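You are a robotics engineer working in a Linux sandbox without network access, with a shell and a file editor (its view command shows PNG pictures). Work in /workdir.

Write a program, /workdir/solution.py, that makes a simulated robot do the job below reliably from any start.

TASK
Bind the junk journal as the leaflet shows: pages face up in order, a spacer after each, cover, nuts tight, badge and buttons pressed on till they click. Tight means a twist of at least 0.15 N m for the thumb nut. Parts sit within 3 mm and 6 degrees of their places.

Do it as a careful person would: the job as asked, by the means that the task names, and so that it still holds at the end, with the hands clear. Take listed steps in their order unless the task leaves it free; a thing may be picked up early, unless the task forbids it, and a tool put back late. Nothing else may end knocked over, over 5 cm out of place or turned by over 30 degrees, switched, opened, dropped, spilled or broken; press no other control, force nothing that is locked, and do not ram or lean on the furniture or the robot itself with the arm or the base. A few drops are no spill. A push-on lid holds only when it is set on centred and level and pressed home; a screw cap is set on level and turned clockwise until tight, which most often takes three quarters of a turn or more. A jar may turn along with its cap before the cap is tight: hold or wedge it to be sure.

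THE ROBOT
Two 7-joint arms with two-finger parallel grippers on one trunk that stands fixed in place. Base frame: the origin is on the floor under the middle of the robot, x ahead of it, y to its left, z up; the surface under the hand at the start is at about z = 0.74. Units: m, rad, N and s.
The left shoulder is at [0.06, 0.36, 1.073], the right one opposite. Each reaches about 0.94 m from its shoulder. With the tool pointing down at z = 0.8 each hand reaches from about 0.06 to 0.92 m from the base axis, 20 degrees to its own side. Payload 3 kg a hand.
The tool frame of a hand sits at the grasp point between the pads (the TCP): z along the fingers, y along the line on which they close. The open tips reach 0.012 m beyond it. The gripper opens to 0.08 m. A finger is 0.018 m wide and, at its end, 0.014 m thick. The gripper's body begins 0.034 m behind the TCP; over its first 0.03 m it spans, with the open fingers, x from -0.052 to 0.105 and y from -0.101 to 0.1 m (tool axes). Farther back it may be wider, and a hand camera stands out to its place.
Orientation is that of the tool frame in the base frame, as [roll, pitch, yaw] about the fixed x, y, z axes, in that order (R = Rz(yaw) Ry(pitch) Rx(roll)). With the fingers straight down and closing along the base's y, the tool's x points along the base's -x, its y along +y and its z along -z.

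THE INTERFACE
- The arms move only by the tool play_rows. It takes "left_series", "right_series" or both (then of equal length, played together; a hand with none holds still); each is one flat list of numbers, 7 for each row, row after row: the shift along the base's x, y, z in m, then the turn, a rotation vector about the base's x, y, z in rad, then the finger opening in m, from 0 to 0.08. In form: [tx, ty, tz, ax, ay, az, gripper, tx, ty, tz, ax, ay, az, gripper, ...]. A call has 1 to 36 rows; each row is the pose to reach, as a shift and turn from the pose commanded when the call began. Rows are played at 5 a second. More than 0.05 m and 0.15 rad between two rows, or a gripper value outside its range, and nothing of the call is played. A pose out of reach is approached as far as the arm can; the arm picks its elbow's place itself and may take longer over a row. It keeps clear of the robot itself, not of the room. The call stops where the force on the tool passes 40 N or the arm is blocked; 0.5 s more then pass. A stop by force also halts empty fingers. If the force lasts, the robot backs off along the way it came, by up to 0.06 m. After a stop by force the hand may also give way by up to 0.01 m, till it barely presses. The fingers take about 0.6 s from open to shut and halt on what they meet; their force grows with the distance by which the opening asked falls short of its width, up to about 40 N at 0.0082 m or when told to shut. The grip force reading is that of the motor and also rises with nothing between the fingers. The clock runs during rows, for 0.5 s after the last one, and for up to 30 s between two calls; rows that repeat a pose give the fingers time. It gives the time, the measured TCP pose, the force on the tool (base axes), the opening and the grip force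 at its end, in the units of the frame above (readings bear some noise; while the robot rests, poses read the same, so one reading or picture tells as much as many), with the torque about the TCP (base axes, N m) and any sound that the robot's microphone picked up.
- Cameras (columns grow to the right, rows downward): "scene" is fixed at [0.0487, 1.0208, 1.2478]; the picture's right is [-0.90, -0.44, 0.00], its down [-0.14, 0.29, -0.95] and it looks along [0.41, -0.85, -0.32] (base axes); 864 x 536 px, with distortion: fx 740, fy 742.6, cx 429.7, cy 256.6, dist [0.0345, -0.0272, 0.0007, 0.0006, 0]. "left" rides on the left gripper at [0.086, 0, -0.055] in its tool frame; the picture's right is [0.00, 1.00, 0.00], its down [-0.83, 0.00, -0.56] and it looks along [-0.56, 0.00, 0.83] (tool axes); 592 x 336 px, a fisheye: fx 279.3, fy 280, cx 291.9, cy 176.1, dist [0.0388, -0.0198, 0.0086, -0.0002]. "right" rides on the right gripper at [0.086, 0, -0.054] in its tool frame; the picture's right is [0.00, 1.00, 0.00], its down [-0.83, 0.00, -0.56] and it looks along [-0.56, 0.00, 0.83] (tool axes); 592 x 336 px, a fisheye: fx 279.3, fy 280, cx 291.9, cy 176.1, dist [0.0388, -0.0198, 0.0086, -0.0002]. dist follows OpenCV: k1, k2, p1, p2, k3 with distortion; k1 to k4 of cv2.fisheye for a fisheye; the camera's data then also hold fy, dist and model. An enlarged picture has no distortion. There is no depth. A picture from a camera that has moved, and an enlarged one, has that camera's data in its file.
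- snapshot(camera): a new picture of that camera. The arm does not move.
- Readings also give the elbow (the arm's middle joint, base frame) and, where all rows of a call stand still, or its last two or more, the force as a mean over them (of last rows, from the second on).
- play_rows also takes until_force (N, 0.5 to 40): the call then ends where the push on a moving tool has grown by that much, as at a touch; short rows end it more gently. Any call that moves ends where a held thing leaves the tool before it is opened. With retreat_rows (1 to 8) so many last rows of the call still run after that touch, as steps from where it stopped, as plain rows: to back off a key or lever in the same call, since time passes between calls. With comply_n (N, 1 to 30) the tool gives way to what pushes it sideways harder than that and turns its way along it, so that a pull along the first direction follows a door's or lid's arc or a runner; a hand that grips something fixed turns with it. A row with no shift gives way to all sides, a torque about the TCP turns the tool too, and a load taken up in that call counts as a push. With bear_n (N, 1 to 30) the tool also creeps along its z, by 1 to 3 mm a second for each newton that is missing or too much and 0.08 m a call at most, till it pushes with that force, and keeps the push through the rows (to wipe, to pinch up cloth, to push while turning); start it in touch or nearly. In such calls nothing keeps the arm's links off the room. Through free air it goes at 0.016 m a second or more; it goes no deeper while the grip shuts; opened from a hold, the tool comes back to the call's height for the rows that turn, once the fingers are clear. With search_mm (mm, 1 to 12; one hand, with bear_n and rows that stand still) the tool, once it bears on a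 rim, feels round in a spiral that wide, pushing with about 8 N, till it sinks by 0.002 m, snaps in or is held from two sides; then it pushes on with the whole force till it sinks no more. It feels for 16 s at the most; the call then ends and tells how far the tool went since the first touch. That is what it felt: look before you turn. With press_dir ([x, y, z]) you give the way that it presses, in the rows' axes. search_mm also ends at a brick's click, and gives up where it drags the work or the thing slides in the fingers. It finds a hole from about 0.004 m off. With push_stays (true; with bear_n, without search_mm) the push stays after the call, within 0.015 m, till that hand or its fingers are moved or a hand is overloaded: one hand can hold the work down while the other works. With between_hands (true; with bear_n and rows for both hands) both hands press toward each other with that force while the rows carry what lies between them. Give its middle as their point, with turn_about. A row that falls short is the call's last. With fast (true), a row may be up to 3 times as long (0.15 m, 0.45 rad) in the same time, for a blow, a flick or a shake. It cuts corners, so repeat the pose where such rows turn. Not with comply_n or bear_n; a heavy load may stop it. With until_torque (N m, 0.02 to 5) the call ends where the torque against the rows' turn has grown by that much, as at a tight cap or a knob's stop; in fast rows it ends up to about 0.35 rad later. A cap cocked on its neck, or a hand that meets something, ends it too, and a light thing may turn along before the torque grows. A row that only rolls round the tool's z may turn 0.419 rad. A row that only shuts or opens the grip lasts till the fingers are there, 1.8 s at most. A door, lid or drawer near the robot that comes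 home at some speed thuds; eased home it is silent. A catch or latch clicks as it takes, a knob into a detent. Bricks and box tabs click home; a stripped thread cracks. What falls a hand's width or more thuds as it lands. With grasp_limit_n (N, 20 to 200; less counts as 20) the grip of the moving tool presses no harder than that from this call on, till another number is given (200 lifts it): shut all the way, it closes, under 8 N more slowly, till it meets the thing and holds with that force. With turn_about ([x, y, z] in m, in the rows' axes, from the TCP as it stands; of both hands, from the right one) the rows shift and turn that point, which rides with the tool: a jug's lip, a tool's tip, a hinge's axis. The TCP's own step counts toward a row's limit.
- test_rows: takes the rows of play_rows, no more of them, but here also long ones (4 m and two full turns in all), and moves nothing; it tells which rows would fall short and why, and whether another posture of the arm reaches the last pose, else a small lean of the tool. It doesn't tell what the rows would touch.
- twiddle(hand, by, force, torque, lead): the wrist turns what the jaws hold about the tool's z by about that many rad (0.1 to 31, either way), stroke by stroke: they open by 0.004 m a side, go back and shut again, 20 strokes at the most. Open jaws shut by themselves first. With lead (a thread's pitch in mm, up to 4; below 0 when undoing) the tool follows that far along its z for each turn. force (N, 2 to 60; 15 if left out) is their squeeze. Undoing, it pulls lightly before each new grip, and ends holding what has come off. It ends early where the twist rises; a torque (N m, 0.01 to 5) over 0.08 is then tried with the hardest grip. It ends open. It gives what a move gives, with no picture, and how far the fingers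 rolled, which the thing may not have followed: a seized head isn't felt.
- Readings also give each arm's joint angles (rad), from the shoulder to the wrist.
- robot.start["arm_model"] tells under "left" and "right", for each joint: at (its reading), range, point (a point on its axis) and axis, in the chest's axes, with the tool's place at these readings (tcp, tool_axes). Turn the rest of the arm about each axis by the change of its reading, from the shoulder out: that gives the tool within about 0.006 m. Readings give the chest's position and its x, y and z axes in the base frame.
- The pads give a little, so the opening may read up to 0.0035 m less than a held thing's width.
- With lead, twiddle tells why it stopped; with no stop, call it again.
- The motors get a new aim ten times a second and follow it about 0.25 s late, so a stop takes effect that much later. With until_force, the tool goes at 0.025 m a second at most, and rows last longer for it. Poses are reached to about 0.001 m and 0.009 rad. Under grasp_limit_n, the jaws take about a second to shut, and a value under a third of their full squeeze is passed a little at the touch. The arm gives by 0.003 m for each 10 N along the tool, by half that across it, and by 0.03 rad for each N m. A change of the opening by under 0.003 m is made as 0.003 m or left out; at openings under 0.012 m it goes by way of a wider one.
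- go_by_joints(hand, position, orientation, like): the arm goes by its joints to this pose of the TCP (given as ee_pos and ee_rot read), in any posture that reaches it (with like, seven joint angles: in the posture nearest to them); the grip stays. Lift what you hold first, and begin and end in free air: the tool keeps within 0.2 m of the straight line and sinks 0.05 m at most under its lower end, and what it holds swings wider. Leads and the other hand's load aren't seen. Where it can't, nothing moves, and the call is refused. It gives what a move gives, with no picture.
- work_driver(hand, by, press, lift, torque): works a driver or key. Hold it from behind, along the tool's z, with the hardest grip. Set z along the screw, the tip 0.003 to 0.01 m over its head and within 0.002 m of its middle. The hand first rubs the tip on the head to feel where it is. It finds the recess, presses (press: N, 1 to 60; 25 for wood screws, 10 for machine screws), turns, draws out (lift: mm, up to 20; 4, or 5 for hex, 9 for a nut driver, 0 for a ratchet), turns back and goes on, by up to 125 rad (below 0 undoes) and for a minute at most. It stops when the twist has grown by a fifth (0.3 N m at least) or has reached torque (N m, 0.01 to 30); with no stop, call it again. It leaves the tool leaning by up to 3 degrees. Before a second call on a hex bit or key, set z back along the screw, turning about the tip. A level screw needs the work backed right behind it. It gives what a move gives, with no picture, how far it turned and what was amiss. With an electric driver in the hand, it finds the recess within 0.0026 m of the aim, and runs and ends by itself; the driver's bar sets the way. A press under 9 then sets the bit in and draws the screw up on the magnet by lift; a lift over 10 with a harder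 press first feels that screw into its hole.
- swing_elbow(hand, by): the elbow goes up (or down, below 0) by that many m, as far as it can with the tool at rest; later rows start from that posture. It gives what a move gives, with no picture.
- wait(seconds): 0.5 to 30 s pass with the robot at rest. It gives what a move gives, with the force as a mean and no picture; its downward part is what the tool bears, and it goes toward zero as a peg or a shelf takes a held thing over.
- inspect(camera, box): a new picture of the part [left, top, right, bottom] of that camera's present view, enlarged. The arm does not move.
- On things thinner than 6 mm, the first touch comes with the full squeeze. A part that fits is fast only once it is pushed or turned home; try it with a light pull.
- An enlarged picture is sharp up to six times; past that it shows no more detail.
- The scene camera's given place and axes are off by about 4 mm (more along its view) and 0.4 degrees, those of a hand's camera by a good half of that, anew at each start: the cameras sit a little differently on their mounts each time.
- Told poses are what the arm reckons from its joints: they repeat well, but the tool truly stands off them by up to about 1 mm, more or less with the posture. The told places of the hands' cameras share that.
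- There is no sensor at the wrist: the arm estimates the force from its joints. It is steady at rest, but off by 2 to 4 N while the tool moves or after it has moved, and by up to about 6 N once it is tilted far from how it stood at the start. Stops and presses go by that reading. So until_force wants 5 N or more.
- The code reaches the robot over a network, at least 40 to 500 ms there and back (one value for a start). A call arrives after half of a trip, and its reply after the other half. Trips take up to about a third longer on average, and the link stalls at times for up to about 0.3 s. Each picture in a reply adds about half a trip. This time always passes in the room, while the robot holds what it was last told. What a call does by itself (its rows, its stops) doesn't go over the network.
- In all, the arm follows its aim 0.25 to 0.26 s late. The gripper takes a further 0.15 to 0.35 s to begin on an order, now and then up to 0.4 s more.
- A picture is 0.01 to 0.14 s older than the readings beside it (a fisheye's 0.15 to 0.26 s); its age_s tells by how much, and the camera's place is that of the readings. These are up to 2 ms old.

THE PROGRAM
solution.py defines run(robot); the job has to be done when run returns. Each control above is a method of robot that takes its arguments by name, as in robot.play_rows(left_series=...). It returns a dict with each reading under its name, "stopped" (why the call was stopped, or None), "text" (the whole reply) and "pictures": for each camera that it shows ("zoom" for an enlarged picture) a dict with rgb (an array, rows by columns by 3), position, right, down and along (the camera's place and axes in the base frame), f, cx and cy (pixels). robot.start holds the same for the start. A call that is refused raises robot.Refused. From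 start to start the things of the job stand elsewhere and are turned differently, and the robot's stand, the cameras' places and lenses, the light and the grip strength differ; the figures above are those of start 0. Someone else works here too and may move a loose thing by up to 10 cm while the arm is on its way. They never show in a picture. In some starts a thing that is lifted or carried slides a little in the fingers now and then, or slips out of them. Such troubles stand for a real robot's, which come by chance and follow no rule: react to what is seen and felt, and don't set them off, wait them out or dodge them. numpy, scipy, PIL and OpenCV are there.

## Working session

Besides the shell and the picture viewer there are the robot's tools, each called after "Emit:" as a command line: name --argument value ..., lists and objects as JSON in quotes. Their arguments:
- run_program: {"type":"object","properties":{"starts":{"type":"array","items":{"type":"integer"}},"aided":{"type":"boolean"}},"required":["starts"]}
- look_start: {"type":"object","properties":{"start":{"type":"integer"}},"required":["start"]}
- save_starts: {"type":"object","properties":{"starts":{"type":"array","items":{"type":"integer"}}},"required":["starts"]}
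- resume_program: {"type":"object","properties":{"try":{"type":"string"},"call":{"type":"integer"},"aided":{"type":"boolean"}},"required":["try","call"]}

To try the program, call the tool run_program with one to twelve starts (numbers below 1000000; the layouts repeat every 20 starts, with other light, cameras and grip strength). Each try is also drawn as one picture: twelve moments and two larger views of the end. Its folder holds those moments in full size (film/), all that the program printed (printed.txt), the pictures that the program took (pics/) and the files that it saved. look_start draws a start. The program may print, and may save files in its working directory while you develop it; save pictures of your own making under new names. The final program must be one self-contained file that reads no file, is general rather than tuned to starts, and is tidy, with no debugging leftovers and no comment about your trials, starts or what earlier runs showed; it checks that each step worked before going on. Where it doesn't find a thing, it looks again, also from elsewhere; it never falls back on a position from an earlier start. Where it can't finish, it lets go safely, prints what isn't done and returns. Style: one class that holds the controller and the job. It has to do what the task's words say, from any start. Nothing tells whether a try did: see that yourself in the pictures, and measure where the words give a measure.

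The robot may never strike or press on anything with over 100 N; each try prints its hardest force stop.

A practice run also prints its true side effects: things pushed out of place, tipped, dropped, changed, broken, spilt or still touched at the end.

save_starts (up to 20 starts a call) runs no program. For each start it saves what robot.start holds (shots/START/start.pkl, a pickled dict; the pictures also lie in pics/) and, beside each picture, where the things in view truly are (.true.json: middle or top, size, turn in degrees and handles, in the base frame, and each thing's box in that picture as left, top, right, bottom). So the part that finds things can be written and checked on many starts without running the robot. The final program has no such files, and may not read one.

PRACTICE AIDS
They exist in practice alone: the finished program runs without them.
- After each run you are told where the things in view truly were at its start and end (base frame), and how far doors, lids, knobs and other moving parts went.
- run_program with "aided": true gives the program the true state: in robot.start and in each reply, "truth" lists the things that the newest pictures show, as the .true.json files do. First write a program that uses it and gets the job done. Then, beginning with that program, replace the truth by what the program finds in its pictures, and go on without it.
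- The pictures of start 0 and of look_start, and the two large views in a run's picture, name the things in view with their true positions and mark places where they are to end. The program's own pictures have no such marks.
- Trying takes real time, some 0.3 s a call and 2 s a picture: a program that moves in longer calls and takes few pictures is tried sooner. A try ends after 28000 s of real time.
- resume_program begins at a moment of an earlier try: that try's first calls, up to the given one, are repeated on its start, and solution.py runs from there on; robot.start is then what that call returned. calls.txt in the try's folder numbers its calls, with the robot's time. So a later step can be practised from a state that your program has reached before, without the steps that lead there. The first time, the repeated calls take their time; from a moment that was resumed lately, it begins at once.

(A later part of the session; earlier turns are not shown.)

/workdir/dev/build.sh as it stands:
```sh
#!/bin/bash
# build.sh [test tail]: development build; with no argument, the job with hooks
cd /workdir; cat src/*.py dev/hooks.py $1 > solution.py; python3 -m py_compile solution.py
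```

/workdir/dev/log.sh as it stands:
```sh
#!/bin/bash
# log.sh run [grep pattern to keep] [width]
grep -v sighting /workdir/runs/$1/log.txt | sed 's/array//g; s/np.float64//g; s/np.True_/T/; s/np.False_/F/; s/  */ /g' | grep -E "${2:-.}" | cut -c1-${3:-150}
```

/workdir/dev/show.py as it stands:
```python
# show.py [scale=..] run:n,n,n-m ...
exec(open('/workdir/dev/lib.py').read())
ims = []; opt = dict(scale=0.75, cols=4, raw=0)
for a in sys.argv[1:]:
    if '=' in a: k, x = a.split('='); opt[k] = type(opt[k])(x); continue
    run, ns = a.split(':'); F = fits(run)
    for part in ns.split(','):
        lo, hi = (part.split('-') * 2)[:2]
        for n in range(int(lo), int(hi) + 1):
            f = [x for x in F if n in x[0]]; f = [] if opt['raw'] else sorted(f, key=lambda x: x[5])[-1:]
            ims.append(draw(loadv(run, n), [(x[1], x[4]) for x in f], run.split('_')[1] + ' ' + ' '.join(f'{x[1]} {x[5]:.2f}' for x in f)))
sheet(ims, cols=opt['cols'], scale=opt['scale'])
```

Emit:
run_program --starts '[18]'

```text
start 18: the program ran to its end; ended at 206 s after 124 calls; force stops 0; side effects: none; picture: runs/017_start18/film.png
truly, at the start (base frame, m): blue page middle [0.755, 0.181, 0.758], turned -94.0 degrees; spacer strip middle [0.605, 0.275, 0.757], turned -90.0 degrees; red page middle [0.755, -0.187, 0.758], turned -85.0 degrees; spacer strip middle [0.605, 0.225, 0.757], turned -90.0 degrees; yellow page middle [0.778, 0.08, 0.758], turned -85.0 degrees; spacer strip middle [0.605, 0.175, 0.757], turned -90.0 degrees; green page middle [0.76, 0.272, 0.758], turned -89.0 degrees; spacer strip middle [0.605, 0.125, 0.757], turned -90.0 degrees; purple page middle [0.786, -0.361, 0.758], turned -96.0 degrees; spacer strip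 middle [0.605, 0.075, 0.757], turned -90.0 degrees; front cover middle [0.773, -0.27, 0.758], turned -95.0 degrees; thumb nut middle [0.518, -0.003, 0.746], turned 100.0 degrees; thumb nut middle [0.526, -0.307, 0.746], turned 38.0 degrees; mask badge middle [0.609, -0.093, 0.744], turned 80.0 degrees; bone button middle [0.808, -0.453, 0.744], turned -48.0 degrees; bone button middle [0.591, -0.032, 0.744], turned 54.0 degrees
truly, at the end (base frame, m): blue page middle [0.73, -0.05, 0.764], turned -90.0 degrees; spacer strip middle [0.605, 0.275, 0.757], turned -90.0 degrees; red page middle [0.73, -0.05, 0.773], turned -90.0 degrees; spacer strip middle [0.605, 0.225, 0.757], turned -90.0 degrees; yellow page middle [0.778, 0.08, 0.758], turned -85.0 degrees; spacer strip middle [0.605, 0.175, 0.757], turned -90.0 degrees; green page middle [0.76, 0.272, 0.758], turned -89.0 degrees; spacer strip middle [0.605, 0.125, 0.757], turned -90.0 degrees; purple page middle [0.786, -0.361, 0.758], turned -96.0 degrees; spacer strip middle [0.731, -0.031, 0.765], turned -90.0 degrees; front cover middle [0.773, -0.27, 0.758], turned -95.0 degrees; thumb nut middle [0.518, -0.003, 0.746], turned 100.0 degrees; thumb nut middle [0.526, -0.307, 0.746], turned 38.0 degrees; mask badge middle [0.609, -0.093, 0.744], turned 80.0 degrees; bone button middle [0.808, -0.453, 0.744], turned -48.0 degrees; bone button middle [0.591, -0.032, 0.744], turned 54.0 degrees
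The journal is bound.
```

```bash
cd /workdir; dev/log.sh 017_start18 . 140
```

```text
[21 v6] calibrated right [-0.64 1.81 4.03 -2.62 -3.81 -1.19 2.64 -2.97 0.25 0.27 0.02 0.18] [728.55 -49.26 740.24 0. 0. 0. ] 0.28
[29 v6] touch -0.94
[52 v11] calibrated left [ 0.58 -1.61 2.47 0.43 4.21 2.99 1.46 -0.44 0.8 -0.01 0.19 3.18] [730.05 -49.78 739.91 0. 0. 0. ] 0.37
[59 v11] touch -0.01
[60 v11] ===== blue
[64 v12] grip (([ 0., 0., 11., 0., 0., 0.]), ((56.0), True)) 1.27
[69 v13] pinned blue 0.82 1.0 [-0.45 -1.15 -0.24 0. 0. 0. ]
[73 v13] left over -0.46
[74 v13] width 54.9 27.0
[78 v14] held [ -0.37 -0.95 -10.11 -0.39 -0.22 0.32] 0.93 0.79
[84 v15] held [ -0.37 -0.96 -10.11 -0.42 -0.22 0.3 ] 0.96 0.82
[88 v15] down at 22.38 20.0
[93 v16] posts [ 0.54 -0.4 -0. 0. 0. 0. ] 0.88
[93 v16] seen? blue [-0.63 0.04 -0.06 0.06 0.05 0.33] 0.82 0.64
[93 v16] ===== spacer
[96 v17] grip (([ 0., 0., 13., 0., 0., 0.]), ((14.0), True)) 1.63
[100 v18] pinned spacer 0.76 0.98 [-0.78 -1.52 0.11 0. 0. 0. ]
[108 v18] left over -0.4
[109 v18] width 12.9 26.9
[113 v19] held [ -0.47 -0.93 -12.44 -0.09 0.25 0.11] 0.97 0.79
[118 v20] held [ -0.44 -0.93 -12.45 -0.01 0.24 0.07] 0.98 0.78
[123 v21] held [ -0.45 -0.94 -12.44 -0. 0.25 0.04] 0.99 0.78
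[132 v21] down at 28.05 22.5
[140 v21] touch 0.4
[141 v21] ===== red
[162 v25] grip (([ 0., 0., 11., 0., 0., 0.]), ((56.0), True)) 0.94
[167 v26] pinned red 0.77 0.99 [-0.09 -0.96 -0.27 0. 0. -0. ]
[174 v26] left over 0.27
[175 v26] width 54.9 26.4
[179 v27] held [ -0.01 0.44 -11.37 0.42 0.03 -0.04] 0.92 0.83
[187 v28] held [ -0.01 0.43 -11.35 0.43 0.03 -0.03] 0.99 0.84
[192 v29] held [ -0.01 0.43 -11.35 0.42 0.03 -0.03] 0.99 0.84
[196 v29] down at 29.85 28.5
[201 v30] posts [ 0.23 -0.31 -0. -0. 0. 0. ] 0.88
[201 v30] seen? red [-0.02 0. -0.25 0.12 0.08 -0.1 ] 0.83 0.6
```

```bash
cd /workdir; dev/build.sh
```

```text
(no output)
```

Emit:
run_program --starts '[201,202,204,206,207,208,209,211,213,214,215,218]'

```text
start 201: the program ran to its end; ended at 1226 s after 569 calls; force stops 0; side effects: none; picture: runs/018_start201/film.png
truly, at the start (base frame, m): blue page middle [0.67, 0.125, 0.758], turned -90.0 degrees; spacer strip middle [0.505, 0.225, 0.757], turned -90.0 degrees; red page middle [0.668, -0.243, 0.758], turned -94.0 degrees; spacer strip middle [0.505, 0.175, 0.757], turned -90.0 degrees; yellow page middle [0.682, 0.038, 0.758], turned -100.0 degrees; spacer strip middle [0.505, 0.125, 0.757], turned -90.0 degrees; green page middle [0.677, 0.222, 0.758], turned -89.0 degrees; spacer strip middle [0.505, 0.075, 0.757], turned -90.0 degrees; purple page middle [0.686, -0.409, 0.758], turned -95.0 degrees; spacer strip middle [0.505, 0.025, 0.757], turned -90.0 degrees; front cover middle [0.666, -0.324, 0.758], turned -88.0 degrees; thumb nut middle [0.744, -0.176, 0.746], turned -113.0 degrees; thumb nut middle [0.426, -0.273, 0.746], turned 172.0 degrees; mask badge middle [0.497, -0.165, 0.744], turned -62.0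 degrees; bone button middle [0.414, -0.085, 0.744], turned -6.0 degrees; bone button middle [0.438, -0.156, 0.744], turned -138.0 degrees
truly, at the end (base frame, m): blue page middle [0.63, -0.101, 0.764], turned -90.0 degrees; spacer strip middle [0.63, -0.081, 0.765], turned -90.0 degrees; red page middle [0.63, -0.101, 0.773], turned -90.0 degrees; spacer strip middle [0.63, -0.081, 0.799], turned -90.0 degrees; yellow page middle [0.63, -0.101, 0.781], turned -90.0 degrees; spacer strip middle [0.63, -0.082, 0.774], turned -90.0 degrees; green page middle [0.63, -0.1, 0.789], turned -90.0 degrees; spacer strip middle [0.63, -0.082, 0.782], turned -90.0 degrees; purple page middle [0.63, -0.1, 0.798], turned -90.0 degrees; spacer strip middle [0.63, -0.081, 0.791], turned -90.0 degrees; front cover middle [0.63, -0.1, 0.807], turned -90.0 degrees; thumb nut middle [0.588, -0.081, 0.812], turned -164.0 degrees; thumb nut middle [0.672, -0.081, 0.812], turned 168.0 degrees; mask badge middle [0.63, -0.109, 0.81], turned -89.0 degrees; bone button middle [0.677, -0.111, 0.811], turned -66.0 degrees; bone button middle [0.438, -0.156, 0.744], turned -138.0 degrees
Stopped: the button was not found. Not fitted: button.

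start 202: the program ran to its end; ended at 1272 s after 569 calls; force stops 0; side effects: none; picture: runs/018_start202/film.png
truly, at the start (base frame, m): blue page middle [0.559, 0.175, 0.758], turned -86.0 degrees; spacer strip middle [0.405, 0.275, 0.757], turned -90.0 degrees; red page middle [0.566, -0.186, 0.758], turned -88.0 degrees; spacer strip middle [0.405, 0.225, 0.757], turned -90.0 degrees; yellow page middle [0.558, 0.086, 0.758], turned -90.0 degrees; spacer strip middle [0.405, 0.175, 0.757], turned -90.0 degrees; green page middle [0.575, 0.257, 0.758], turned -86.0 degrees; spacer strip middle [0.405, 0.125, 0.757], turned -90.0 degrees; purple page middle [0.577, -0.359, 0.758], turned -91.0 degrees; spacer strip middle [0.405, 0.075, 0.757], turned -90.0 degrees; front cover middle [0.554, -0.277, 0.758], turned -86.0 degrees; thumb nut middle [0.317, -0.019, 0.746], turned 22.0 degrees; thumb nut middle [0.364, -0.378, 0.746], turned -71.0 degrees; mask badge middle [0.333, -0.132, 0.744], turned -173.0 degrees; bone button middle [0.413, -0.355, 0.744], turned -29.0 degrees; bone button middle [0.399, -0.056, 0.744], turned 82.0 degrees
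truly, at the end (base frame, m): blue page middle [0.53, -0.05, 0.764], turned -90.0 degrees; spacer strip middle [0.53, -0.031, 0.765], turned -90.0 degrees; red page middle [0.531, -0.05, 0.773], turned -90.0 degrees; spacer strip middle [0.531, -0.031, 0.799], turned -90.0 degrees; yellow page middle [0.531, -0.05, 0.781], turned -90.0 degrees; spacer strip middle [0.53, -0.031, 0.774], turned -90.0 degrees; green page middle [0.531, -0.05, 0.789], turned -90.0 degrees; spacer strip middle [0.53, -0.031, 0.782], turned -90.0 degrees; purple page middle [0.53, -0.05, 0.798], turned -90.0 degrees; spacer strip middle [0.531, -0.031, 0.791], turned -90.0 degrees; front cover middle [0.531, -0.05, 0.807], turned -90.0 degrees; thumb nut middle [0.572, -0.031, 0.812], turned -23.0 degrees; thumb nut middle [0.488, -0.031, 0.812], turned 135.0 degrees; mask badge middle [0.531, -0.059, 0.81], turned -91.0 degrees; bone button middle [0.484, -0.061, 0.811], turned 21.0 degrees; bone button middle [0.578, -0.061, 0.811], turned 31.0 degrees
The journal is bound.

start 204: the program ran to its end; ended at 1250 s after 559 calls; force stops 1, the hardest at 40 N; side effects: none; picture: runs/018_start204/film.png
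truly, at the start (base frame, m): blue page middle [0.62, 0.067, 0.758], turned -89.0 degrees; spacer strip middle [0.455, 0.175, 0.757], turned -90.0 degrees; red page middle [0.616, -0.285, 0.758], turned -86.0 degrees; spacer strip middle [0.455, 0.125, 0.757], turned -90.0 degrees; yellow page middle [0.629, -0.011, 0.758], turned -88.0 degrees; spacer strip middle [0.455, 0.075, 0.757], turned -90.0 degrees; green page middle [0.62, 0.165, 0.758], turned -90.0 degrees; spacer strip middle [0.455, 0.025, 0.757], turned -90.0 degrees; purple page middle [0.62, -0.465, 0.758], turned -90.0 degrees; spacer strip middle [0.455, -0.025, 0.757], turned -90.0 degrees; front cover middle [0.624, -0.368, 0.758], turned -92.0 degrees; thumb nut middle [0.4, -0.474, 0.746], turned -149.0 degrees; thumb nut middle [0.481, -0.26, 0.746], turned -131.0 degrees; mask badge middle [0.438, -0.345, 0.744], turned 103.0 degrees; bone button middle [0.362, -0.138, 0.744], turned 102.0 degrees; bone button middle [0.372, -0.404, 0.744], turned 21.0 degrees
truly, at the end (base frame, m): blue page middle [0.58, -0.15, 0.764], turned -90.0 degrees; spacer strip middle [0.58, -0.132, 0.765], turned -90.0 degrees; red page middle [0.581, -0.151, 0.773], turned -90.0 degrees; spacer strip middle [0.58, -0.131, 0.799], turned -90.0 degrees; yellow page middle [0.58, -0.15, 0.781], turned -90.0 degrees; spacer strip middle [0.58, -0.131, 0.774], turned -90.0 degrees; green page middle [0.58, -0.15, 0.789], turned -90.0 degrees; spacer strip middle [0.581, -0.131, 0.782], turned -90.0 degrees; purple page middle [0.581, -0.15, 0.798], turned -90.0 degrees; spacer strip middle [0.58, -0.131, 0.791], turned -90.0 degrees; front cover middle [0.581, -0.15, 0.807], turned -90.0 degrees; thumb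 nut middle [0.538, -0.132, 0.812], turned 152.0 degrees; thumb nut middle [0.622, -0.132, 0.812], turned -145.0 degrees; mask badge middle [0.581, -0.159, 0.81], turned -91.0 degrees; bone button middle [0.362, -0.138, 0.744], turned 102.0 degrees; bone button middle [0.372, -0.404, 0.744], turned 21.0 degrees
Stopped: the badge was not found. Not fitted: badge, button, button.

start 206: the program ran to its end; ended at 1267 s after 546 calls; force stops 0; side effects: none; picture: runs/018_start206/film.png
truly, at the start (base frame, m): blue page middle [0.526, 0.169, 0.758], turned -84.0 degrees; spacer strip middle [0.355, 0.275, 0.757], turned -90.0 degrees; red page middle [0.52, -0.185, 0.758], turned -90.0 degrees; spacer strip middle [0.355, 0.225, 0.757], turned -90.0 degrees; yellow page middle [0.508, 0.089, 0.758], turned -91.0 degrees; spacer strip middle [0.355, 0.175, 0.757], turned -90.0 degrees; green page middle [0.537, 0.255, 0.758], turned -95.0 degrees; spacer strip middle [0.355, 0.125, 0.757], turned -90.0 degrees; purple page middle [0.509, -0.367, 0.758], turned -94.0 degrees; spacer strip middle [0.355, 0.075, 0.757], turned -90.0 degrees; front cover middle [0.515, -0.281, 0.758], turned -87.0 degrees; thumb nut middle [0.413, -0.227, 0.746], turned -26.0 degrees; thumb nut middle [0.35, -0.16, 0.746], turned 69.0 degrees; mask badge middle [0.411, -0.167, 0.744], turned 136.0 degrees; bone button middle [0.276, -0.309, 0.744], turned 45.0 degrees; bone button middle [0.405, -0.322, 0.744], turned -99.0 degrees
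truly, at the end (base frame, m): blue page middle [0.48, -0.051, 0.764], turned -90.0 degrees; spacer strip middle [0.48, -0.031, 0.765], turned -90.0 degrees; red page middle [0.48, -0.05, 0.773], turned -90.0 degrees; spacer strip middle [0.48, -0.031, 0.799], turned -90.0 degrees; yellow page middle [0.481, -0.05, 0.781], turned -90.0 degrees; spacer strip middle [0.48, -0.032, 0.774], turned -90.0 degrees; green page middle [0.48, -0.051, 0.789], turned -90.0 degrees; spacer strip middle [0.48, -0.032, 0.782], turned -90.0 degrees; purple page middle [0.48, -0.051, 0.798], turned -90.0 degrees; spacer strip middle [0.481, -0.032, 0.791], turned -90.0 degrees; front cover middle [0.48, -0.05, 0.807], turned -90.0 degrees; thumb nut middle [0.438, -0.031, 0.812], turned -72.0 degrees; thumb nut middle [0.522, -0.031, 0.812], turned 61.0 degrees; mask badge middle [0.48, -0.059, 0.81], turned -90.0 degrees; bone button middle [0.276, -0.309, 0.744], turned 45.0 degrees; bone button middle [0.405, -0.322, 0.744], turned -99.0 degrees
Stopped: the button could not be picked up. Not fitted: button, button.

start 207: the program ran to its end; ended at 1514 s after 611 calls; force stops 0; side effects: none; picture: runs/018_start207/film.png
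truly, at the start (base frame, m): blue page middle [0.574, 0.069, 0.758], turned -89.0 degrees; spacer strip middle [0.405, 0.175, 0.757], turned -90.0 degrees; red page middle [0.569, -0.281, 0.758], turned -89.0 degrees; spacer strip middle [0.405, 0.125, 0.757], turned -90.0 degrees; yellow page middle [0.558, -0.008, 0.758], turned -91.0 degrees; spacer strip middle [0.405, 0.075, 0.757], turned -90.0 degrees; green page middle [0.567, 0.169, 0.758], turned -96.0 degrees; spacer strip middle [0.405, 0.025, 0.757], turned -90.0 degrees; purple page middle [0.578, -0.466, 0.758], turned -93.0 degrees; spacer strip middle [0.405, -0.025, 0.757], turned -90.0 degrees; front cover middle [0.555, -0.373, 0.758], turned -83.0 degrees; thumb nut middle [0.388, -0.438, 0.746], turned -49.0 degrees; thumb nut middle [0.449, -0.251, 0.746], turned 12.0 degrees; mask badge middle [0.445, -0.368, 0.744], turned -18.0 degrees; bone button middle [0.57, -0.557, 0.744], turned -45.0 degrees; bone button middle [0.385, -0.249, 0.744], turned 132.0 degrees
truly, at the end (base frame, m): blue page middle [0.53, -0.151, 0.764], turned -91.0 degrees; spacer strip middle [0.53, -0.131, 0.765], turned -91.0 degrees; red page middle [0.529, -0.15, 0.773], turned -91.0 degrees; spacer strip middle [0.529, -0.131, 0.799], turned -90.0 degrees; yellow page middle [0.53, -0.15, 0.781], turned -90.0 degrees; spacer strip middle [0.53, -0.131, 0.774], turned -91.0 degrees; green page middle [0.53, -0.15, 0.789], turned -90.0 degrees; spacer strip middle [0.53, -0.131, 0.782], turned -90.0 degrees; purple page middle [0.529, -0.15, 0.798], turned -90.0 degrees; spacer strip middle [0.529, -0.131, 0.791], turned -90.0 degrees; front cover middle [0.529, -0.15, 0.807], turned -90.0 degrees; thumb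 nut middle [0.488, -0.131, 0.812], turned -89.0 degrees; thumb nut middle [0.572, -0.132, 0.812], turned 27.0 degrees; mask badge middle [0.529, -0.159, 0.81], turned -90.0 degrees; bone button middle [0.543, -0.445, 0.754], turned 15.0 degrees; bone button middle [0.576, -0.161, 0.811], turned 72.0 degrees
Stopped: the button was not found. Not fitted: button.

start 208: the program ran to its end; ended at 1592 s after 613 calls; force stops 2, the hardest at 40 N; side effects: none; picture: runs/018_start208/film.png
truly, at the start (base frame, m): blue page middle [0.606, 0.026, 0.758], turned -84.0 degrees; spacer strip middle [0.455, 0.125, 0.757], turned -90.0 degrees; red page middle [0.619, -0.333, 0.758], turned -84.0 degrees; spacer strip middle [0.455, 0.075, 0.757], turned -90.0 degrees; yellow page middle [0.628, -0.061, 0.758], turned -85.0 degrees; spacer strip middle [0.455, 0.025, 0.757], turned -90.0 degrees; green page middle [0.626, 0.112, 0.758], turned -94.0 degrees; spacer strip middle [0.455, -0.012, 0.748], turned -90.0 degrees; purple page middle [0.613, -0.513, 0.758], turned -83.0 degrees; spacer strip middle [0.455, -0.075, 0.757], turned -90.0 degrees; front cover middle [0.619, -0.424, 0.758], turned -93.0 degrees; thumb nut middle [0.488, -0.293, 0.746], turned -49.0 degrees; thumb nut middle [0.579, -0.619, 0.746], turned -80.0 degrees; mask badge middle [0.39, -0.271, 0.744], turned 70.0 degrees; bone button middle [0.358, -0.155, 0.744], turned 58.0 degrees; bone button middle [0.36, -0.469, 0.744], turned 66.0 degrees
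truly, at the end (base frame, m): blue page middle [0.58, -0.201, 0.764], turned -90.0 degrees; spacer strip middle [0.58, -0.182, 0.765], turned -90.0 degrees; red page middle [0.579, -0.201, 0.773], turned -90.0 degrees; spacer strip middle [0.579, -0.182, 0.782], turned -90.0 degrees; yellow page middle [0.579, -0.201, 0.781], turned -90.0 degrees; spacer strip middle [0.58, -0.182, 0.774], turned -90.0 degrees; green page middle [0.58, -0.201, 0.789], turned -90.0 degrees; spacer strip middle [0.579, -0.181, 0.799], turned -90.0 degrees; purple page middle [0.58, -0.2, 0.798], turned -90.0 degrees; spacer strip middle [0.579, -0.181, 0.791], turned -90.0 degrees; front cover middle [0.58, -0.2, 0.807], turned -90.0 degrees; thumb nut middle [0.622, -0.181, 0.812], turned -116.0 degrees; thumb nut middle [0.538, -0.181, 0.812], turned -117.0 degrees; mask badge middle [0.58, -0.209, 0.81], turned -90.0 degrees; bone button middle [0.627, -0.211, 0.811], turned 9.0 degrees; bone button middle [0.533, -0.211, 0.811], turned 125.0 degrees
The journal is bound.

start 209: the program ran to its end; ended at 1257 s after 557 calls; force stops 0; side effects: none; picture: runs/018_start209/film.png
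truly, at the start (base frame, m): blue page middle [0.57, 0.175, 0.758], turned -90.0 degrees; spacer strip middle [0.405, 0.275, 0.757], turned -90.0 degrees; red page middle [0.563, -0.19, 0.758], turned -89.0 degrees; spacer strip middle [0.405, 0.225, 0.757], turned -90.0 degrees; yellow page middle [0.561, 0.09, 0.758], turned -96.0 degrees; spacer strip middle [0.405, 0.175, 0.757], turned -90.0 degrees; green page middle [0.584, 0.256, 0.758], turned -87.0 degrees; spacer strip middle [0.405, 0.125, 0.757], turned -90.0 degrees; purple page middle [0.569, -0.361, 0.758], turned -89.0 degrees; spacer strip middle [0.405, 0.075, 0.757], turned -90.0 degrees; front cover middle [0.563, -0.274, 0.758], turned -80.0 degrees; thumb nut middle [0.339, -0.09, 0.746], turned -35.0 degrees; thumb nut middle [0.402, -0.005, 0.746], turned -125.0 degrees; mask badge middle [0.435, -0.147, 0.744], turned -178.0 degrees; bone button middle [0.336, -0.254, 0.744], turned 146.0 degrees; bone button middle [0.678, -0.343, 0.744], turned 178.0 degrees
truly, at the end (base frame, m): blue page middle [0.531, -0.051, 0.764], turned -90.0 degrees; spacer strip middle [0.53, -0.031, 0.765], turned -90.0 degrees; red page middle [0.53, -0.05, 0.773], turned -90.0 degrees; spacer strip middle [0.531, -0.031, 0.799], turned -90.0 degrees; yellow page middle [0.53, -0.05, 0.781], turned -89.0 degrees; spacer strip middle [0.53, -0.032, 0.774], turned -89.0 degrees; green page middle [0.531, -0.05, 0.789], turned -90.0 degrees; spacer strip middle [0.531, -0.032, 0.782], turned -90.0 degrees; purple page middle [0.531, -0.05, 0.798], turned -90.0 degrees; spacer strip middle [0.531, -0.031, 0.791], turned -90.0 degrees; front cover middle [0.531, -0.05, 0.807], turned -89.0 degrees; thumb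 nut middle [0.572, -0.031, 0.812], turned 162.0 degrees; thumb nut middle [0.488, -0.031, 0.812], turned -164.0 degrees; mask badge middle [0.531, -0.059, 0.81], turned -89.0 degrees; bone button middle [0.578, -0.06, 0.811], turned 156.0 degrees; bone button middle [0.484, -0.061, 0.811], turned -102.0 degrees
The journal is bound.

start 211: the program ran to its end; ended at 1227 s after 501 calls; force stops 0; side effects: none; picture: runs/018_start211/film.png
truly, at the start (base frame, m): blue page middle [0.508, 0.075, 0.758], turned -94.0 degrees; spacer strip middle [0.355, 0.175, 0.757], turned -90.0 degrees; red page middle [0.52, -0.285, 0.758], turned -90.0 degrees; spacer strip middle [0.355, 0.125, 0.757], turned -90.0 degrees; yellow page middle [0.528, -0.011, 0.758], turned -93.0 degrees; spacer strip middle [0.355, 0.075, 0.757], turned -90.0 degrees; green page middle [0.52, 0.165, 0.758], turned -88.0 degrees; spacer strip middle [0.355, 0.025, 0.757], turned -90.0 degrees; purple page middle [0.536, -0.459, 0.758], turned -98.0 degrees; spacer strip middle [0.355, -0.025, 0.757], turned -90.0 degrees; front cover middle [0.514, -0.369, 0.758], turned -82.0 degrees; thumb nut middle [0.409, -0.357, 0.746], turned 140.0 degrees; thumb nut middle [0.561, -0.586, 0.746], turned -51.0 degrees; mask badge middle [0.294, -0.448, 0.744], turned 94.0 degrees; bone button middle [0.409, -0.312, 0.744], turned 62.0 degrees; bone button middle [0.323, -0.185, 0.744], turned -47.0 degrees
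truly, at the end (base frame, m): blue page middle [0.481, -0.151, 0.764], turned -90.0 degrees; spacer strip middle [0.48, -0.132, 0.765], turned -90.0 degrees; red page middle [0.481, -0.15, 0.773], turned -90.0 degrees; spacer strip middle [0.481, -0.131, 0.799], turned -90.0 degrees; yellow page middle [0.481, -0.15, 0.781], turned -90.0 degrees; spacer strip middle [0.48, -0.131, 0.774], turned -90.0 degrees; green page middle [0.481, -0.15, 0.789], turned -89.0 degrees; spacer strip middle [0.481, -0.131, 0.782], turned -90.0 degrees; purple page middle [0.481, -0.15, 0.798], turned -89.0 degrees; spacer strip middle [0.481, -0.131, 0.791], turned -89.0 degrees; front cover middle [0.481, -0.15, 0.807], turned -90.0 degrees; thumb nut middle [0.522, -0.131, 0.812], turned 122.0 degrees; thumb nut middle [0.438, -0.131, 0.812], turned -82.0 degrees; mask badge middle [0.294, -0.448, 0.744], turned 94.0 degrees; bone button middle [0.409, -0.312, 0.744], turned 62.0 degrees; bone button middle [0.323, -0.185, 0.744], turned -47.0 degrees
Stopped: the badge could not be picked up. Not fitted: badge, button, button.

start 213: the program ran to its end; ended at 1273 s after 535 calls; force stops 0; side effects: none; picture: runs/018_start213/film.png
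truly, at the start (base frame, m): blue page middle [0.503, 0.133, 0.758], turned -85.0 degrees; spacer strip middle [0.355, 0.225, 0.757], turned -90.0 degrees; red page middle [0.518, -0.235, 0.758], turned -80.0 degrees; spacer strip middle [0.355, 0.175, 0.757], turned -90.0 degrees; yellow page middle [0.512, 0.032, 0.758], turned -98.0 degrees; spacer strip middle [0.355, 0.125, 0.757], turned -90.0 degrees; green page middle [0.528, 0.219, 0.758], turned -95.0 degrees; spacer strip middle [0.355, 0.075, 0.757], turned -90.0 degrees; purple page middle [0.505, -0.423, 0.758], turned -90.0 degrees; spacer strip middle [0.355, 0.025, 0.757], turned -90.0 degrees; front cover middle [0.516, -0.329, 0.758], turned -93.0 degrees; thumb nut middle [0.346, -0.253, 0.746], turned 141.0 degrees; thumb nut middle [0.286, -0.169, 0.746], turned 86.0 degrees; mask badge middle [0.393, -0.421, 0.744], turned -35.0 degrees; bone button middle [0.344, -0.127, 0.744], turned 88.0 degrees; bone button middle [0.284, -0.065, 0.744], turned 110.0 degrees
truly, at the end (base frame, m): blue page middle [0.479, -0.1, 0.764], turned -90.0 degrees; spacer strip middle [0.479, -0.081, 0.765], turned -90.0 degrees; red page middle [0.48, -0.1, 0.773], turned -90.0 degrees; spacer strip middle [0.48, -0.081, 0.799], turned -90.0 degrees; yellow page middle [0.48, -0.1, 0.781], turned -90.0 degrees; spacer strip middle [0.479, -0.081, 0.774], turned -90.0 degrees; green page middle [0.479, -0.1, 0.789], turned -90.0 degrees; spacer strip middle [0.479, -0.081, 0.782], turned -90.0 degrees; purple page middle [0.48, -0.1, 0.798], turned -90.0 degrees; spacer strip middle [0.48, -0.081, 0.791], turned -90.0 degrees; front cover middle [0.48, -0.1, 0.807], turned -90.0 degrees; thumb nut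 middle [0.438, -0.081, 0.812], turned 126.0 degrees; thumb nut middle [0.522, -0.081, 0.812], turned 55.0 degrees; mask badge middle [0.48, -0.109, 0.81], turned -90.0 degrees; bone button middle [0.433, -0.111, 0.811], turned 137.0 degrees; bone button middle [0.527, -0.11, 0.811], turned 59.0 degrees
The journal is bound.

start 214: the program ran to its end; ended at 1249 s after 581 calls; force stops 0; side effects: none; picture: runs/018_start214/film.png
truly, at the start (base frame, m): blue page middle [0.554, 0.028, 0.758], turned -96.0 degrees; spacer strip middle [0.405, 0.125, 0.757], turned -90.0 degrees; red page middle [0.574, -0.328, 0.758], turned -89.0 degrees; spacer strip middle [0.405, 0.075, 0.757], turned -90.0 degrees; yellow page middle [0.563, -0.059, 0.758], turned -97.0 degrees; spacer strip middle [0.405, 0.025, 0.757], turned -90.0 degrees; green page middle [0.57, 0.115, 0.758], turned -90.0 degrees; spacer strip middle [0.405, -0.025, 0.757], turned -90.0 degrees; purple page middle [0.555, -0.519, 0.758], turned -96.0 degrees; spacer strip middle [0.405, -0.075, 0.757], turned -90.0 degrees; front cover middle [0.568, -0.432, 0.758], turned -91.0 degrees; thumb nut middle [0.437, -0.375, 0.746], turned -131.0 degrees; thumb nut middle [0.47, -0.307, 0.746], turned -136.0 degrees; mask badge middle [0.679, -0.56, 0.744], turned 11.0 degrees; bone button middle [0.435, -0.429, 0.744], turned -18.0 degrees; bone button middle [0.393, -0.252, 0.744], turned 48.0 degrees
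truly, at the end (base frame, m): blue page middle [0.531, -0.2, 0.764], turned -90.0 degrees; spacer strip middle [0.531, -0.181, 0.765], turned -90.0 degrees; red page middle [0.53, -0.2, 0.773], turned -90.0 degrees; spacer strip middle [0.531, -0.181, 0.799], turned -90.0 degrees; yellow page middle [0.531, -0.2, 0.781], turned -90.0 degrees; spacer strip middle [0.531, -0.181, 0.774], turned -90.0 degrees; green page middle [0.531, -0.2, 0.789], turned -90.0 degrees; spacer strip middle [0.531, -0.181, 0.782], turned -90.0 degrees; purple page middle [0.53, -0.2, 0.798], turned -90.0 degrees; spacer strip middle [0.531, -0.181, 0.791], turned -90.0 degrees; front cover middle [0.53, -0.199, 0.807], turned -90.0 degrees; thumb nut middle [0.488, -0.181, 0.812], turned -171.0 degrees; thumb nut middle [0.572, -0.181, 0.812], turned -152.0 degrees; mask badge middle [0.53, -0.208, 0.81], turned -90.0 degrees; bone button middle [0.483, -0.21, 0.811], turned 32.0 degrees; bone button middle [0.577, -0.21, 0.811], turned -3.0 degrees
The journal is bound.

start 215: the program ran to its end; ended at 30 s after 15 calls; force stops 0; side effects: none; picture: runs/018_start215/film.png
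truly, at the start (base frame, m): blue page middle [0.566, 0.124, 0.758], turned -96.0 degrees; spacer strip middle [0.405, 0.225, 0.757], turned -90.0 degrees; red page middle [0.565, -0.232, 0.758], turned -89.0 degrees; spacer strip middle [0.405, 0.175, 0.757], turned -90.0 degrees; yellow page middle [0.57, 0.035, 0.758], turned -90.0 degrees; spacer strip middle [0.405, 0.125, 0.757], turned -90.0 degrees; green page middle [0.556, 0.211, 0.758], turned -91.0 degrees; spacer strip middle [0.405, 0.075, 0.757], turned -90.0 degrees; purple page middle [0.572, -0.41, 0.758], turned -82.0 degrees; spacer strip middle [0.405, 0.025, 0.757], turned -90.0 degrees; front cover middle [0.576, -0.316, 0.758], turned -88.0 degrees; thumb nut middle [0.316, -0.058, 0.746], turned 127.0 degrees; thumb nut middle [0.669, -0.135, 0.746], turned 60.0 degrees; mask badge middle [0.451, -0.207, 0.744], turned 177.0 degrees; bone button middle [0.41, -0.11, 0.744], turned 30.0 degrees; bone button middle [0.33, -0.127, 0.744], turned 126.0 degrees
truly, at the end (base frame, m): blue page middle [0.566, 0.124, 0.758], turned -96.0 degrees; spacer strip middle [0.405, 0.225, 0.757], turned -90.0 degrees; red page middle [0.565, -0.232, 0.758], turned -89.0 degrees; spacer strip middle [0.405, 0.175, 0.757], turned -90.0 degrees; yellow page middle [0.57, 0.035, 0.758], turned -90.0 degrees; spacer strip middle [0.405, 0.125, 0.757], turned -90.0 degrees; green page middle [0.556, 0.211, 0.758], turned -91.0 degrees; spacer strip middle [0.405, 0.075, 0.757], turned -90.0 degrees; purple page middle [0.572, -0.41, 0.758], turned -82.0 degrees; spacer strip middle [0.405, 0.025, 0.757], turned -90.0 degrees; front cover middle [0.576, -0.316, 0.758], turned -88.0 degrees; thumb nut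 middle [0.316, -0.058, 0.746], turned 127.0 degrees; thumb nut middle [0.669, -0.135, 0.746], turned 60.0 degrees; mask badge middle [0.451, -0.207, 0.744], turned 177.0 degrees; bone button middle [0.41, -0.11, 0.744], turned 30.0 degrees; bone button middle [0.33, -0.127, 0.744], turned 126.0 degrees
Stopped: the right camera could not be calibrated on the jig. Not fitted: blue, spacer, red, spacer, yellow, spacer, green, spacer, purple, spacer, cover, nut, nut, badge, button, button.

start 218: the program ran to its end; ended at 204 s after 86 calls; force stops 0; side effects: none; picture: runs/018_start218/film.png
truly, at the start (base frame, m): blue page middle [0.755, 0.181, 0.758], turned -94.0 degrees; spacer strip middle [0.605, 0.275, 0.757], turned -90.0 degrees; red page middle [0.755, -0.187, 0.758], turned -85.0 degrees; spacer strip middle [0.605, 0.225, 0.757], turned -90.0 degrees; yellow page middle [0.778, 0.08, 0.758], turned -85.0 degrees; spacer strip middle [0.605, 0.175, 0.757], turned -90.0 degrees; green page middle [0.76, 0.272, 0.758], turned -89.0 degrees; spacer strip middle [0.605, 0.125, 0.757], turned -90.0 degrees; purple page middle [0.786, -0.361, 0.758], turned -96.0 degrees; spacer strip middle [0.605, 0.075, 0.757], turned -90.0 degrees; front cover middle [0.773, -0.27, 0.758], turned -95.0 degrees; thumb nut middle [0.518, -0.003, 0.746], turned 100.0 degrees; thumb nut middle [0.526, -0.307, 0.746], turned 38.0 degrees; mask badge middle [0.609, -0.093, 0.744], turned 80.0 degrees; bone button middle [0.808, -0.453, 0.744], turned -48.0 degrees; bone button middle [0.591, -0.032, 0.744], turned 54.0 degrees
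truly, at the end (base frame, m): blue page middle [0.735, 0.048, 0.756], turned -101.0 degrees; spacer strip middle [0.605, 0.275, 0.757], turned -90.0 degrees; red page middle [0.755, -0.187, 0.758], turned -85.0 degrees; spacer strip middle [0.605, 0.225, 0.757], turned -90.0 degrees; yellow page middle [0.778, 0.078, 0.761], turned -84.0 degrees; spacer strip middle [0.605, 0.175, 0.757], turned -90.0 degrees; green page middle [0.76, 0.272, 0.758], turned -89.0 degrees; spacer strip middle [0.605, 0.125, 0.757], turned -90.0 degrees; purple page middle [0.786, -0.361, 0.758], turned -96.0 degrees; spacer strip middle [0.605, 0.075, 0.757], turned -90.0 degrees; front cover middle [0.773, -0.27, 0.758], turned -95.0 degrees; thumb nut middle [0.518, -0.003, 0.746], turned 100.0 degrees; thumb nut middle [0.526, -0.307, 0.746], turned 38.0 degrees; mask badge middle [0.609, -0.093, 0.744], turned 80.0 degrees; bone button middle [0.808, -0.453, 0.744], turned -48.0 degrees; bone button middle [0.591, -0.032, 0.744], turned 54.0 degrees
Stopped: the blue was not found. Not fitted: blue, spacer, red, spacer, yellow, spacer, green, spacer, purple, spacer, cover, nut, nut, badge, button, button.
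```

```bash
cd /workdir; for s in 201 202 218 214; do ls -l --time-style=full-iso runs/018_start$s/v000.pkl runs/018_start$s/log.txt | awk '{printf "%s ", substr($7,1,8)}'; echo; done; for s in 201 202 204 206 207 208 209 211 213 214 218; do dev/log.sh 018_start$s 'SLIP|limit' 130 | sed "s/^/$s /"; done; echo; dev/log.sh 018_start206 . 140 | tail -14; echo; dev/log.sh 018_start211 . 140 | tail -8; echo; dev/log.sh 018_start204 . 140 | awk '/===== badge/{f=1} f' | head -20
```

```text
03:07:05 02:40:18 
03:09:40 02:40:23 
02:43:26 02:39:32 
03:09:25 02:40:02 
201 [91 v14] SLIPPED [ 0.64 0.22 90.3 0.02 0. 0. ] None
204 [1152 v100] PLAY right {'bear_n': 21} [ 0.85 -9.28 80.2 -0.09 0.97 -0.85] F [-0.9, 2.9, 0.6] w 29.4 stopped in row 8 (right hand):
207 [1378 v110] SLIPPED [ -8.06 -187.6 110.6 0. -0.01 0.48] stopped in row 10 (right hand): the held thing left the tool; the commande
208 [507 v53] PLAY left {'until_force': 8} [-125.66 187.5 25.91 -0.21 0.23 0.34] F [0.2, 1.0, 1.0] w 22.3 stopped in row 5 (left hand)
208 [713 v74] PLAY left {} [-208.8 -100.3 271.11 -0.26 11.92 2.17] F [2.1, 1.9, -0.4] w 22.6 stopped in row 2 (right hand): the force 
218 [83 v13] SLIPPED [ 8.18 76.63 109.1 -0.01 -0. -0.03] stopped in row 7 (left hand): the held thing left the tool; the commanded pos

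[1184 v98] seen? badge [-0.03 0.46 -0.29 -0. 0.09 0.02] 1.0 0.76
[1184 v98] ===== button
[1190 v100] grip (([ 0. , 0. , 13. , 0. , 0. , 0.87]), ((16.935309867559674), True)) 1.41
[1199 v101] grip (([ 0. , 0. , 13. , 0. , 0. , 1.4]), ((16.935309867559674), True)) 2.75
[1207 v102] grip (([ 0. , 0. , 13. , 0. , 0. , -1.22]), ((16.935309867559674), True)) 6.75
[1214 v103] grip (([ 0. , 0. , 13. , 0. , 0. , 0.35]), ((16.935309867559674), True)) 10.0
[1219 v104] grip (([ 0. , 0. , 13. , 0. , 0. , -0.7]), ((16.935309867559674), True)) 12.18
[1225 v105] grip (([ 0. , 0. , 13. , 0. , 0. , -0.17]), ((16.935309867559674), True)) 16.0
[1230 v106] grip (([ 0. , 0. , 13. , 0. , 0. , 0.87]), ((16.935309867559674), True)) 35.07
[1236 v107] grip (([ 0. , 0. , 13. , 0. , 0. , 1.4]), ((16.935309867559674), True)) 33.15
[1244 v108] grip (([ 0. , 0. , 13. , 0. , 0. , -1.22]), ((16.935309867559674), True)) 36.79
[1251 v109] grip (([ 0. , 0. , 13. , 0. , 0. , 0.35]), ((16.935309867559674), True)) 40.23
[1256 v110] grip (([ 0. , 0. , 13. , 0. , 0. , -0.7]), ((16.935309867559674), True)) 42.45
[1262 v111] grip (([ 0. , 0. , 13. , 0. , 0. , -0.17]), ((16.935309867559674), True)) 46.54

[1162 v101] grip (([ 0.07, -0.04, 14. , -0. , -0. , -2.09]), ((41.214925387650624), False)) 8.84
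[1171 v102] grip (([-0.13, -0.71, 14. , 0. , 0. , 2.97]), ((30.99503635742969), False)) 37.6
[1177 v103] grip (([ 0.07, 0.04, 14. , 0. , 0. , 2.09]), ((41.21492538765064), False)) 37.79
[1186 v104] grip (([-0.47, 1.29, 14. , -0. , -0. , -2.79]), ((30.324086128903126), False)) 37.89
[1195 v105] grip (([ 0. , 0. , 14. , 0. , 0. , 1.57]), ((46.8), False)) 38.27
[1205 v106] grip (([ 0.07, -0.04, 14. , -0. , -0. , -2.09]), ((41.214925387650624), False)) 38.69
[1214 v107] grip (([-0.13, -0.71, 14. , 0. , 0. , 2.97]), ((30.99503635742969), False)) 67.81
[1220 v108] grip (([-0.47, 1.29, 14. , -0. , -0. , -2.79]), ((30.324086128903126), False)) 67.64

[1069 v91] ===== badge
[1078 v93] grip (([-0.33, -0.58, 14. , 0. , 0. , 2.62]), ((32.06236650439298), False)) 7.39
[1084 v95] pinned badge 0.75 0.93 [ 0.48 -0.62 -0.03 -0.02 -0.02 0.02]
[1092 v95] left over 0.22
[1094 v95] width 29.9 37.0
[1115 v96] grip (([ 0., 0., 14., 0., 0., 0.]), ((31.2), True)) 0.03
[1120 v97] pinned badge 0.76 0.9 [-0.8 0.05 -0.02 -0. 0.03 -0.03]
[1128 v97] left over 0.11
[1130 v97] width 29.4 37.2
[1134 v98] held [ 0.67 0.9 -14.12 0.15 -1.35 0.34] 0.99 0.82
[1137 v99] held [ 1.66 0.94 -15.2 0. -1.11 0.22] 0.89 0.81
[1139 v100] held [ 0.81 1.08 -14.48 0.46 -0.89 0.91] 0.98 0.8
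[1148 v100] down at [ 0.11 -0.49 3.01 -0. 0. 0. ]
[1150 v100] pressed 12 [ 1.37 0.06 2.51 0. -0. 0. ] 
[1152 v100] PLAY right {'bear_n': 21} [ 0.85 -9.28 80.2 -0.09 0.97 -0.85] F [-0.9, 2.9, 0.6] w 29.4 stopped in row 8 (right hand): the force
[1152 v100] pressed 21 [ 1.7 1.21 -0.79 0.01 0. 0. ] snap
[1157 v101] seen? badge [ 0.01 0.25 -0.03 0.04 0.05 -0.22] 0.54 0.43
[1157 v101] ===== badge
```

```bash
cd /workdir; grep -A40 '===== button' runs/018_start201/log.txt | sed 's/np.float64//g; s/  */ /g' | tail -22 | cut -c1-130; python3 - <<'EOF'
import re,glob,numpy as np
for r in sorted(glob.glob('runs/018_start*')):
    name=''; out=[]
    for l in open(r+'/log.txt'):
        if '=====' in l: name=l.split()[-1]
        m=re.search(r'v(\d+)\] held \[(.*)\] ([\d.]+) ([\d.]+)',l)
        if m:
            a=np.array(m[2].split(),float)
            if abs(a[0])>2.0 or abs(a[4])>2 or abs(a[3])>4 or float(m[3])<0.8: out.append((name,m[1],a.round(1).tolist(),m[3],m[4]))
    [print(r[-3:],*o) for o in out]
EOF
python3 dev/show.py cols=4 scale=0.6 018_start215:0-6 018_start204:101 018_start218:14,15 018_start207:111,112
```

```text
[1103 v94] pinned button 0.76 1.0 [ 0.49 0.35 0. 0. -0. 0. ]
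[1111 v94] left over 0.1
[1112 v94] width 15.8 21.7
[1118 v95] held [ 0.86 -0.5 -13.39 0.39 -0.04 0.4 ] 0.96 0.72
[1123 v96] held [ 1.05 -0.56 -13.54 0.2 -0.02 0.4 ] 1.0 0.77
[1128 v97] held [ 1.02 -0.57 -13.53 0.03 0.02 0.4 ] 0.98 0.77
[1131 v97] down at [-0.25 0.3 0.28 -0. 0. -0. ]
[1133 v97] PLAY right {'bear_n': 12} [ 47.57 -9.93 79. 0.09 0. -50.27] F [-0.4, -0.4, 14.0] w 15.8 None snap
[1133 v97] pressed 12 [ 0.02 0.51 -1.02 0. 0. 0. ] snap
[1140 v98] seen? button [-0.62 0.57 -0.04 0.03 -0.05 0. ] 1.0 0.87
[1140 v98] ===== button
[1143 v99] sighting button ['button'] 0.77 [-191.93 -56.06 0. 0. 0. 0. ]
[1143 v99] grip (array([ 0., 0., 13., 0., 0., 0.]), ((17.0), True)) 0.33
[1146 v100] pinned button 0.65 0.57 [-2.46 0.08 -0. -0. -0.01 -0. ]
[1149 v101] sighting button ['button'] 0.77 [-191.93 -56.06 0. 0. 0. 0. ]
[1149 v101] grip (array([ 0., 0., 13., 0., 0., 0.]), ((17.0), True)) 0.24
[1153 v102] pinned button 0.68 0.54 [-2.67 0.04 -0.01 0. -0. 0. ]
[1156 v103] sighting button ['button'] 0.77 [-191.33 -56.06 0. 0. 0. 0. ]
[1158 v104] sighting button ['button'] 0.77 [-191.93 -56.06 0. 0. 0. 0. ]
[1164 v106] sighting button ['button'] 0.64 [ 52.05 -14.49 14. 0. 0. 0. ]
[1212 v115] sighting button ['button'] 0.75 [-191.67 -55.98 0. 0. 0. 0. ]
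[1212 v115] sighting button ['button'] 0.66 [63.86 8.61 14. 0. 0. 0. ]
201 badge 91 [2.2, -0.4, -15.6, 0.6, -1.1, 0.3] 0.89 0.79
204 spacer 20 [0.4, 1.2, -12.0, 4.7, 0.0, -0.0] 0.96 0.75
204 spacer 21 [0.4, 1.3, -12.0, 4.8, 0.0, -0.0] 0.97 0.76
204 nut 80 [2.4, 0.9, -18.6, -0.2, -0.4, 0.2] 0.98 0.76
204 nut 81 [2.3, 0.9, -18.5, 0.2, -0.5, 0.2] 1.0 0.77
208 badge 107 [1.6, -0.8, -15.9, -0.1, 2.8, -0.1] 0.96 0.78
208 badge 108 [2.2, -0.8, -16.7, -0.1, 3.1, -0.2] 0.95 0.73
208 badge 109 [2.2, -0.8, -16.7, -0.0, 3.1, -0.2] 0.97 0.73
213 badge 91 [1.2, -0.8, -14.4, 0.3, -2.1, -0.3] 0.98 0.8
```

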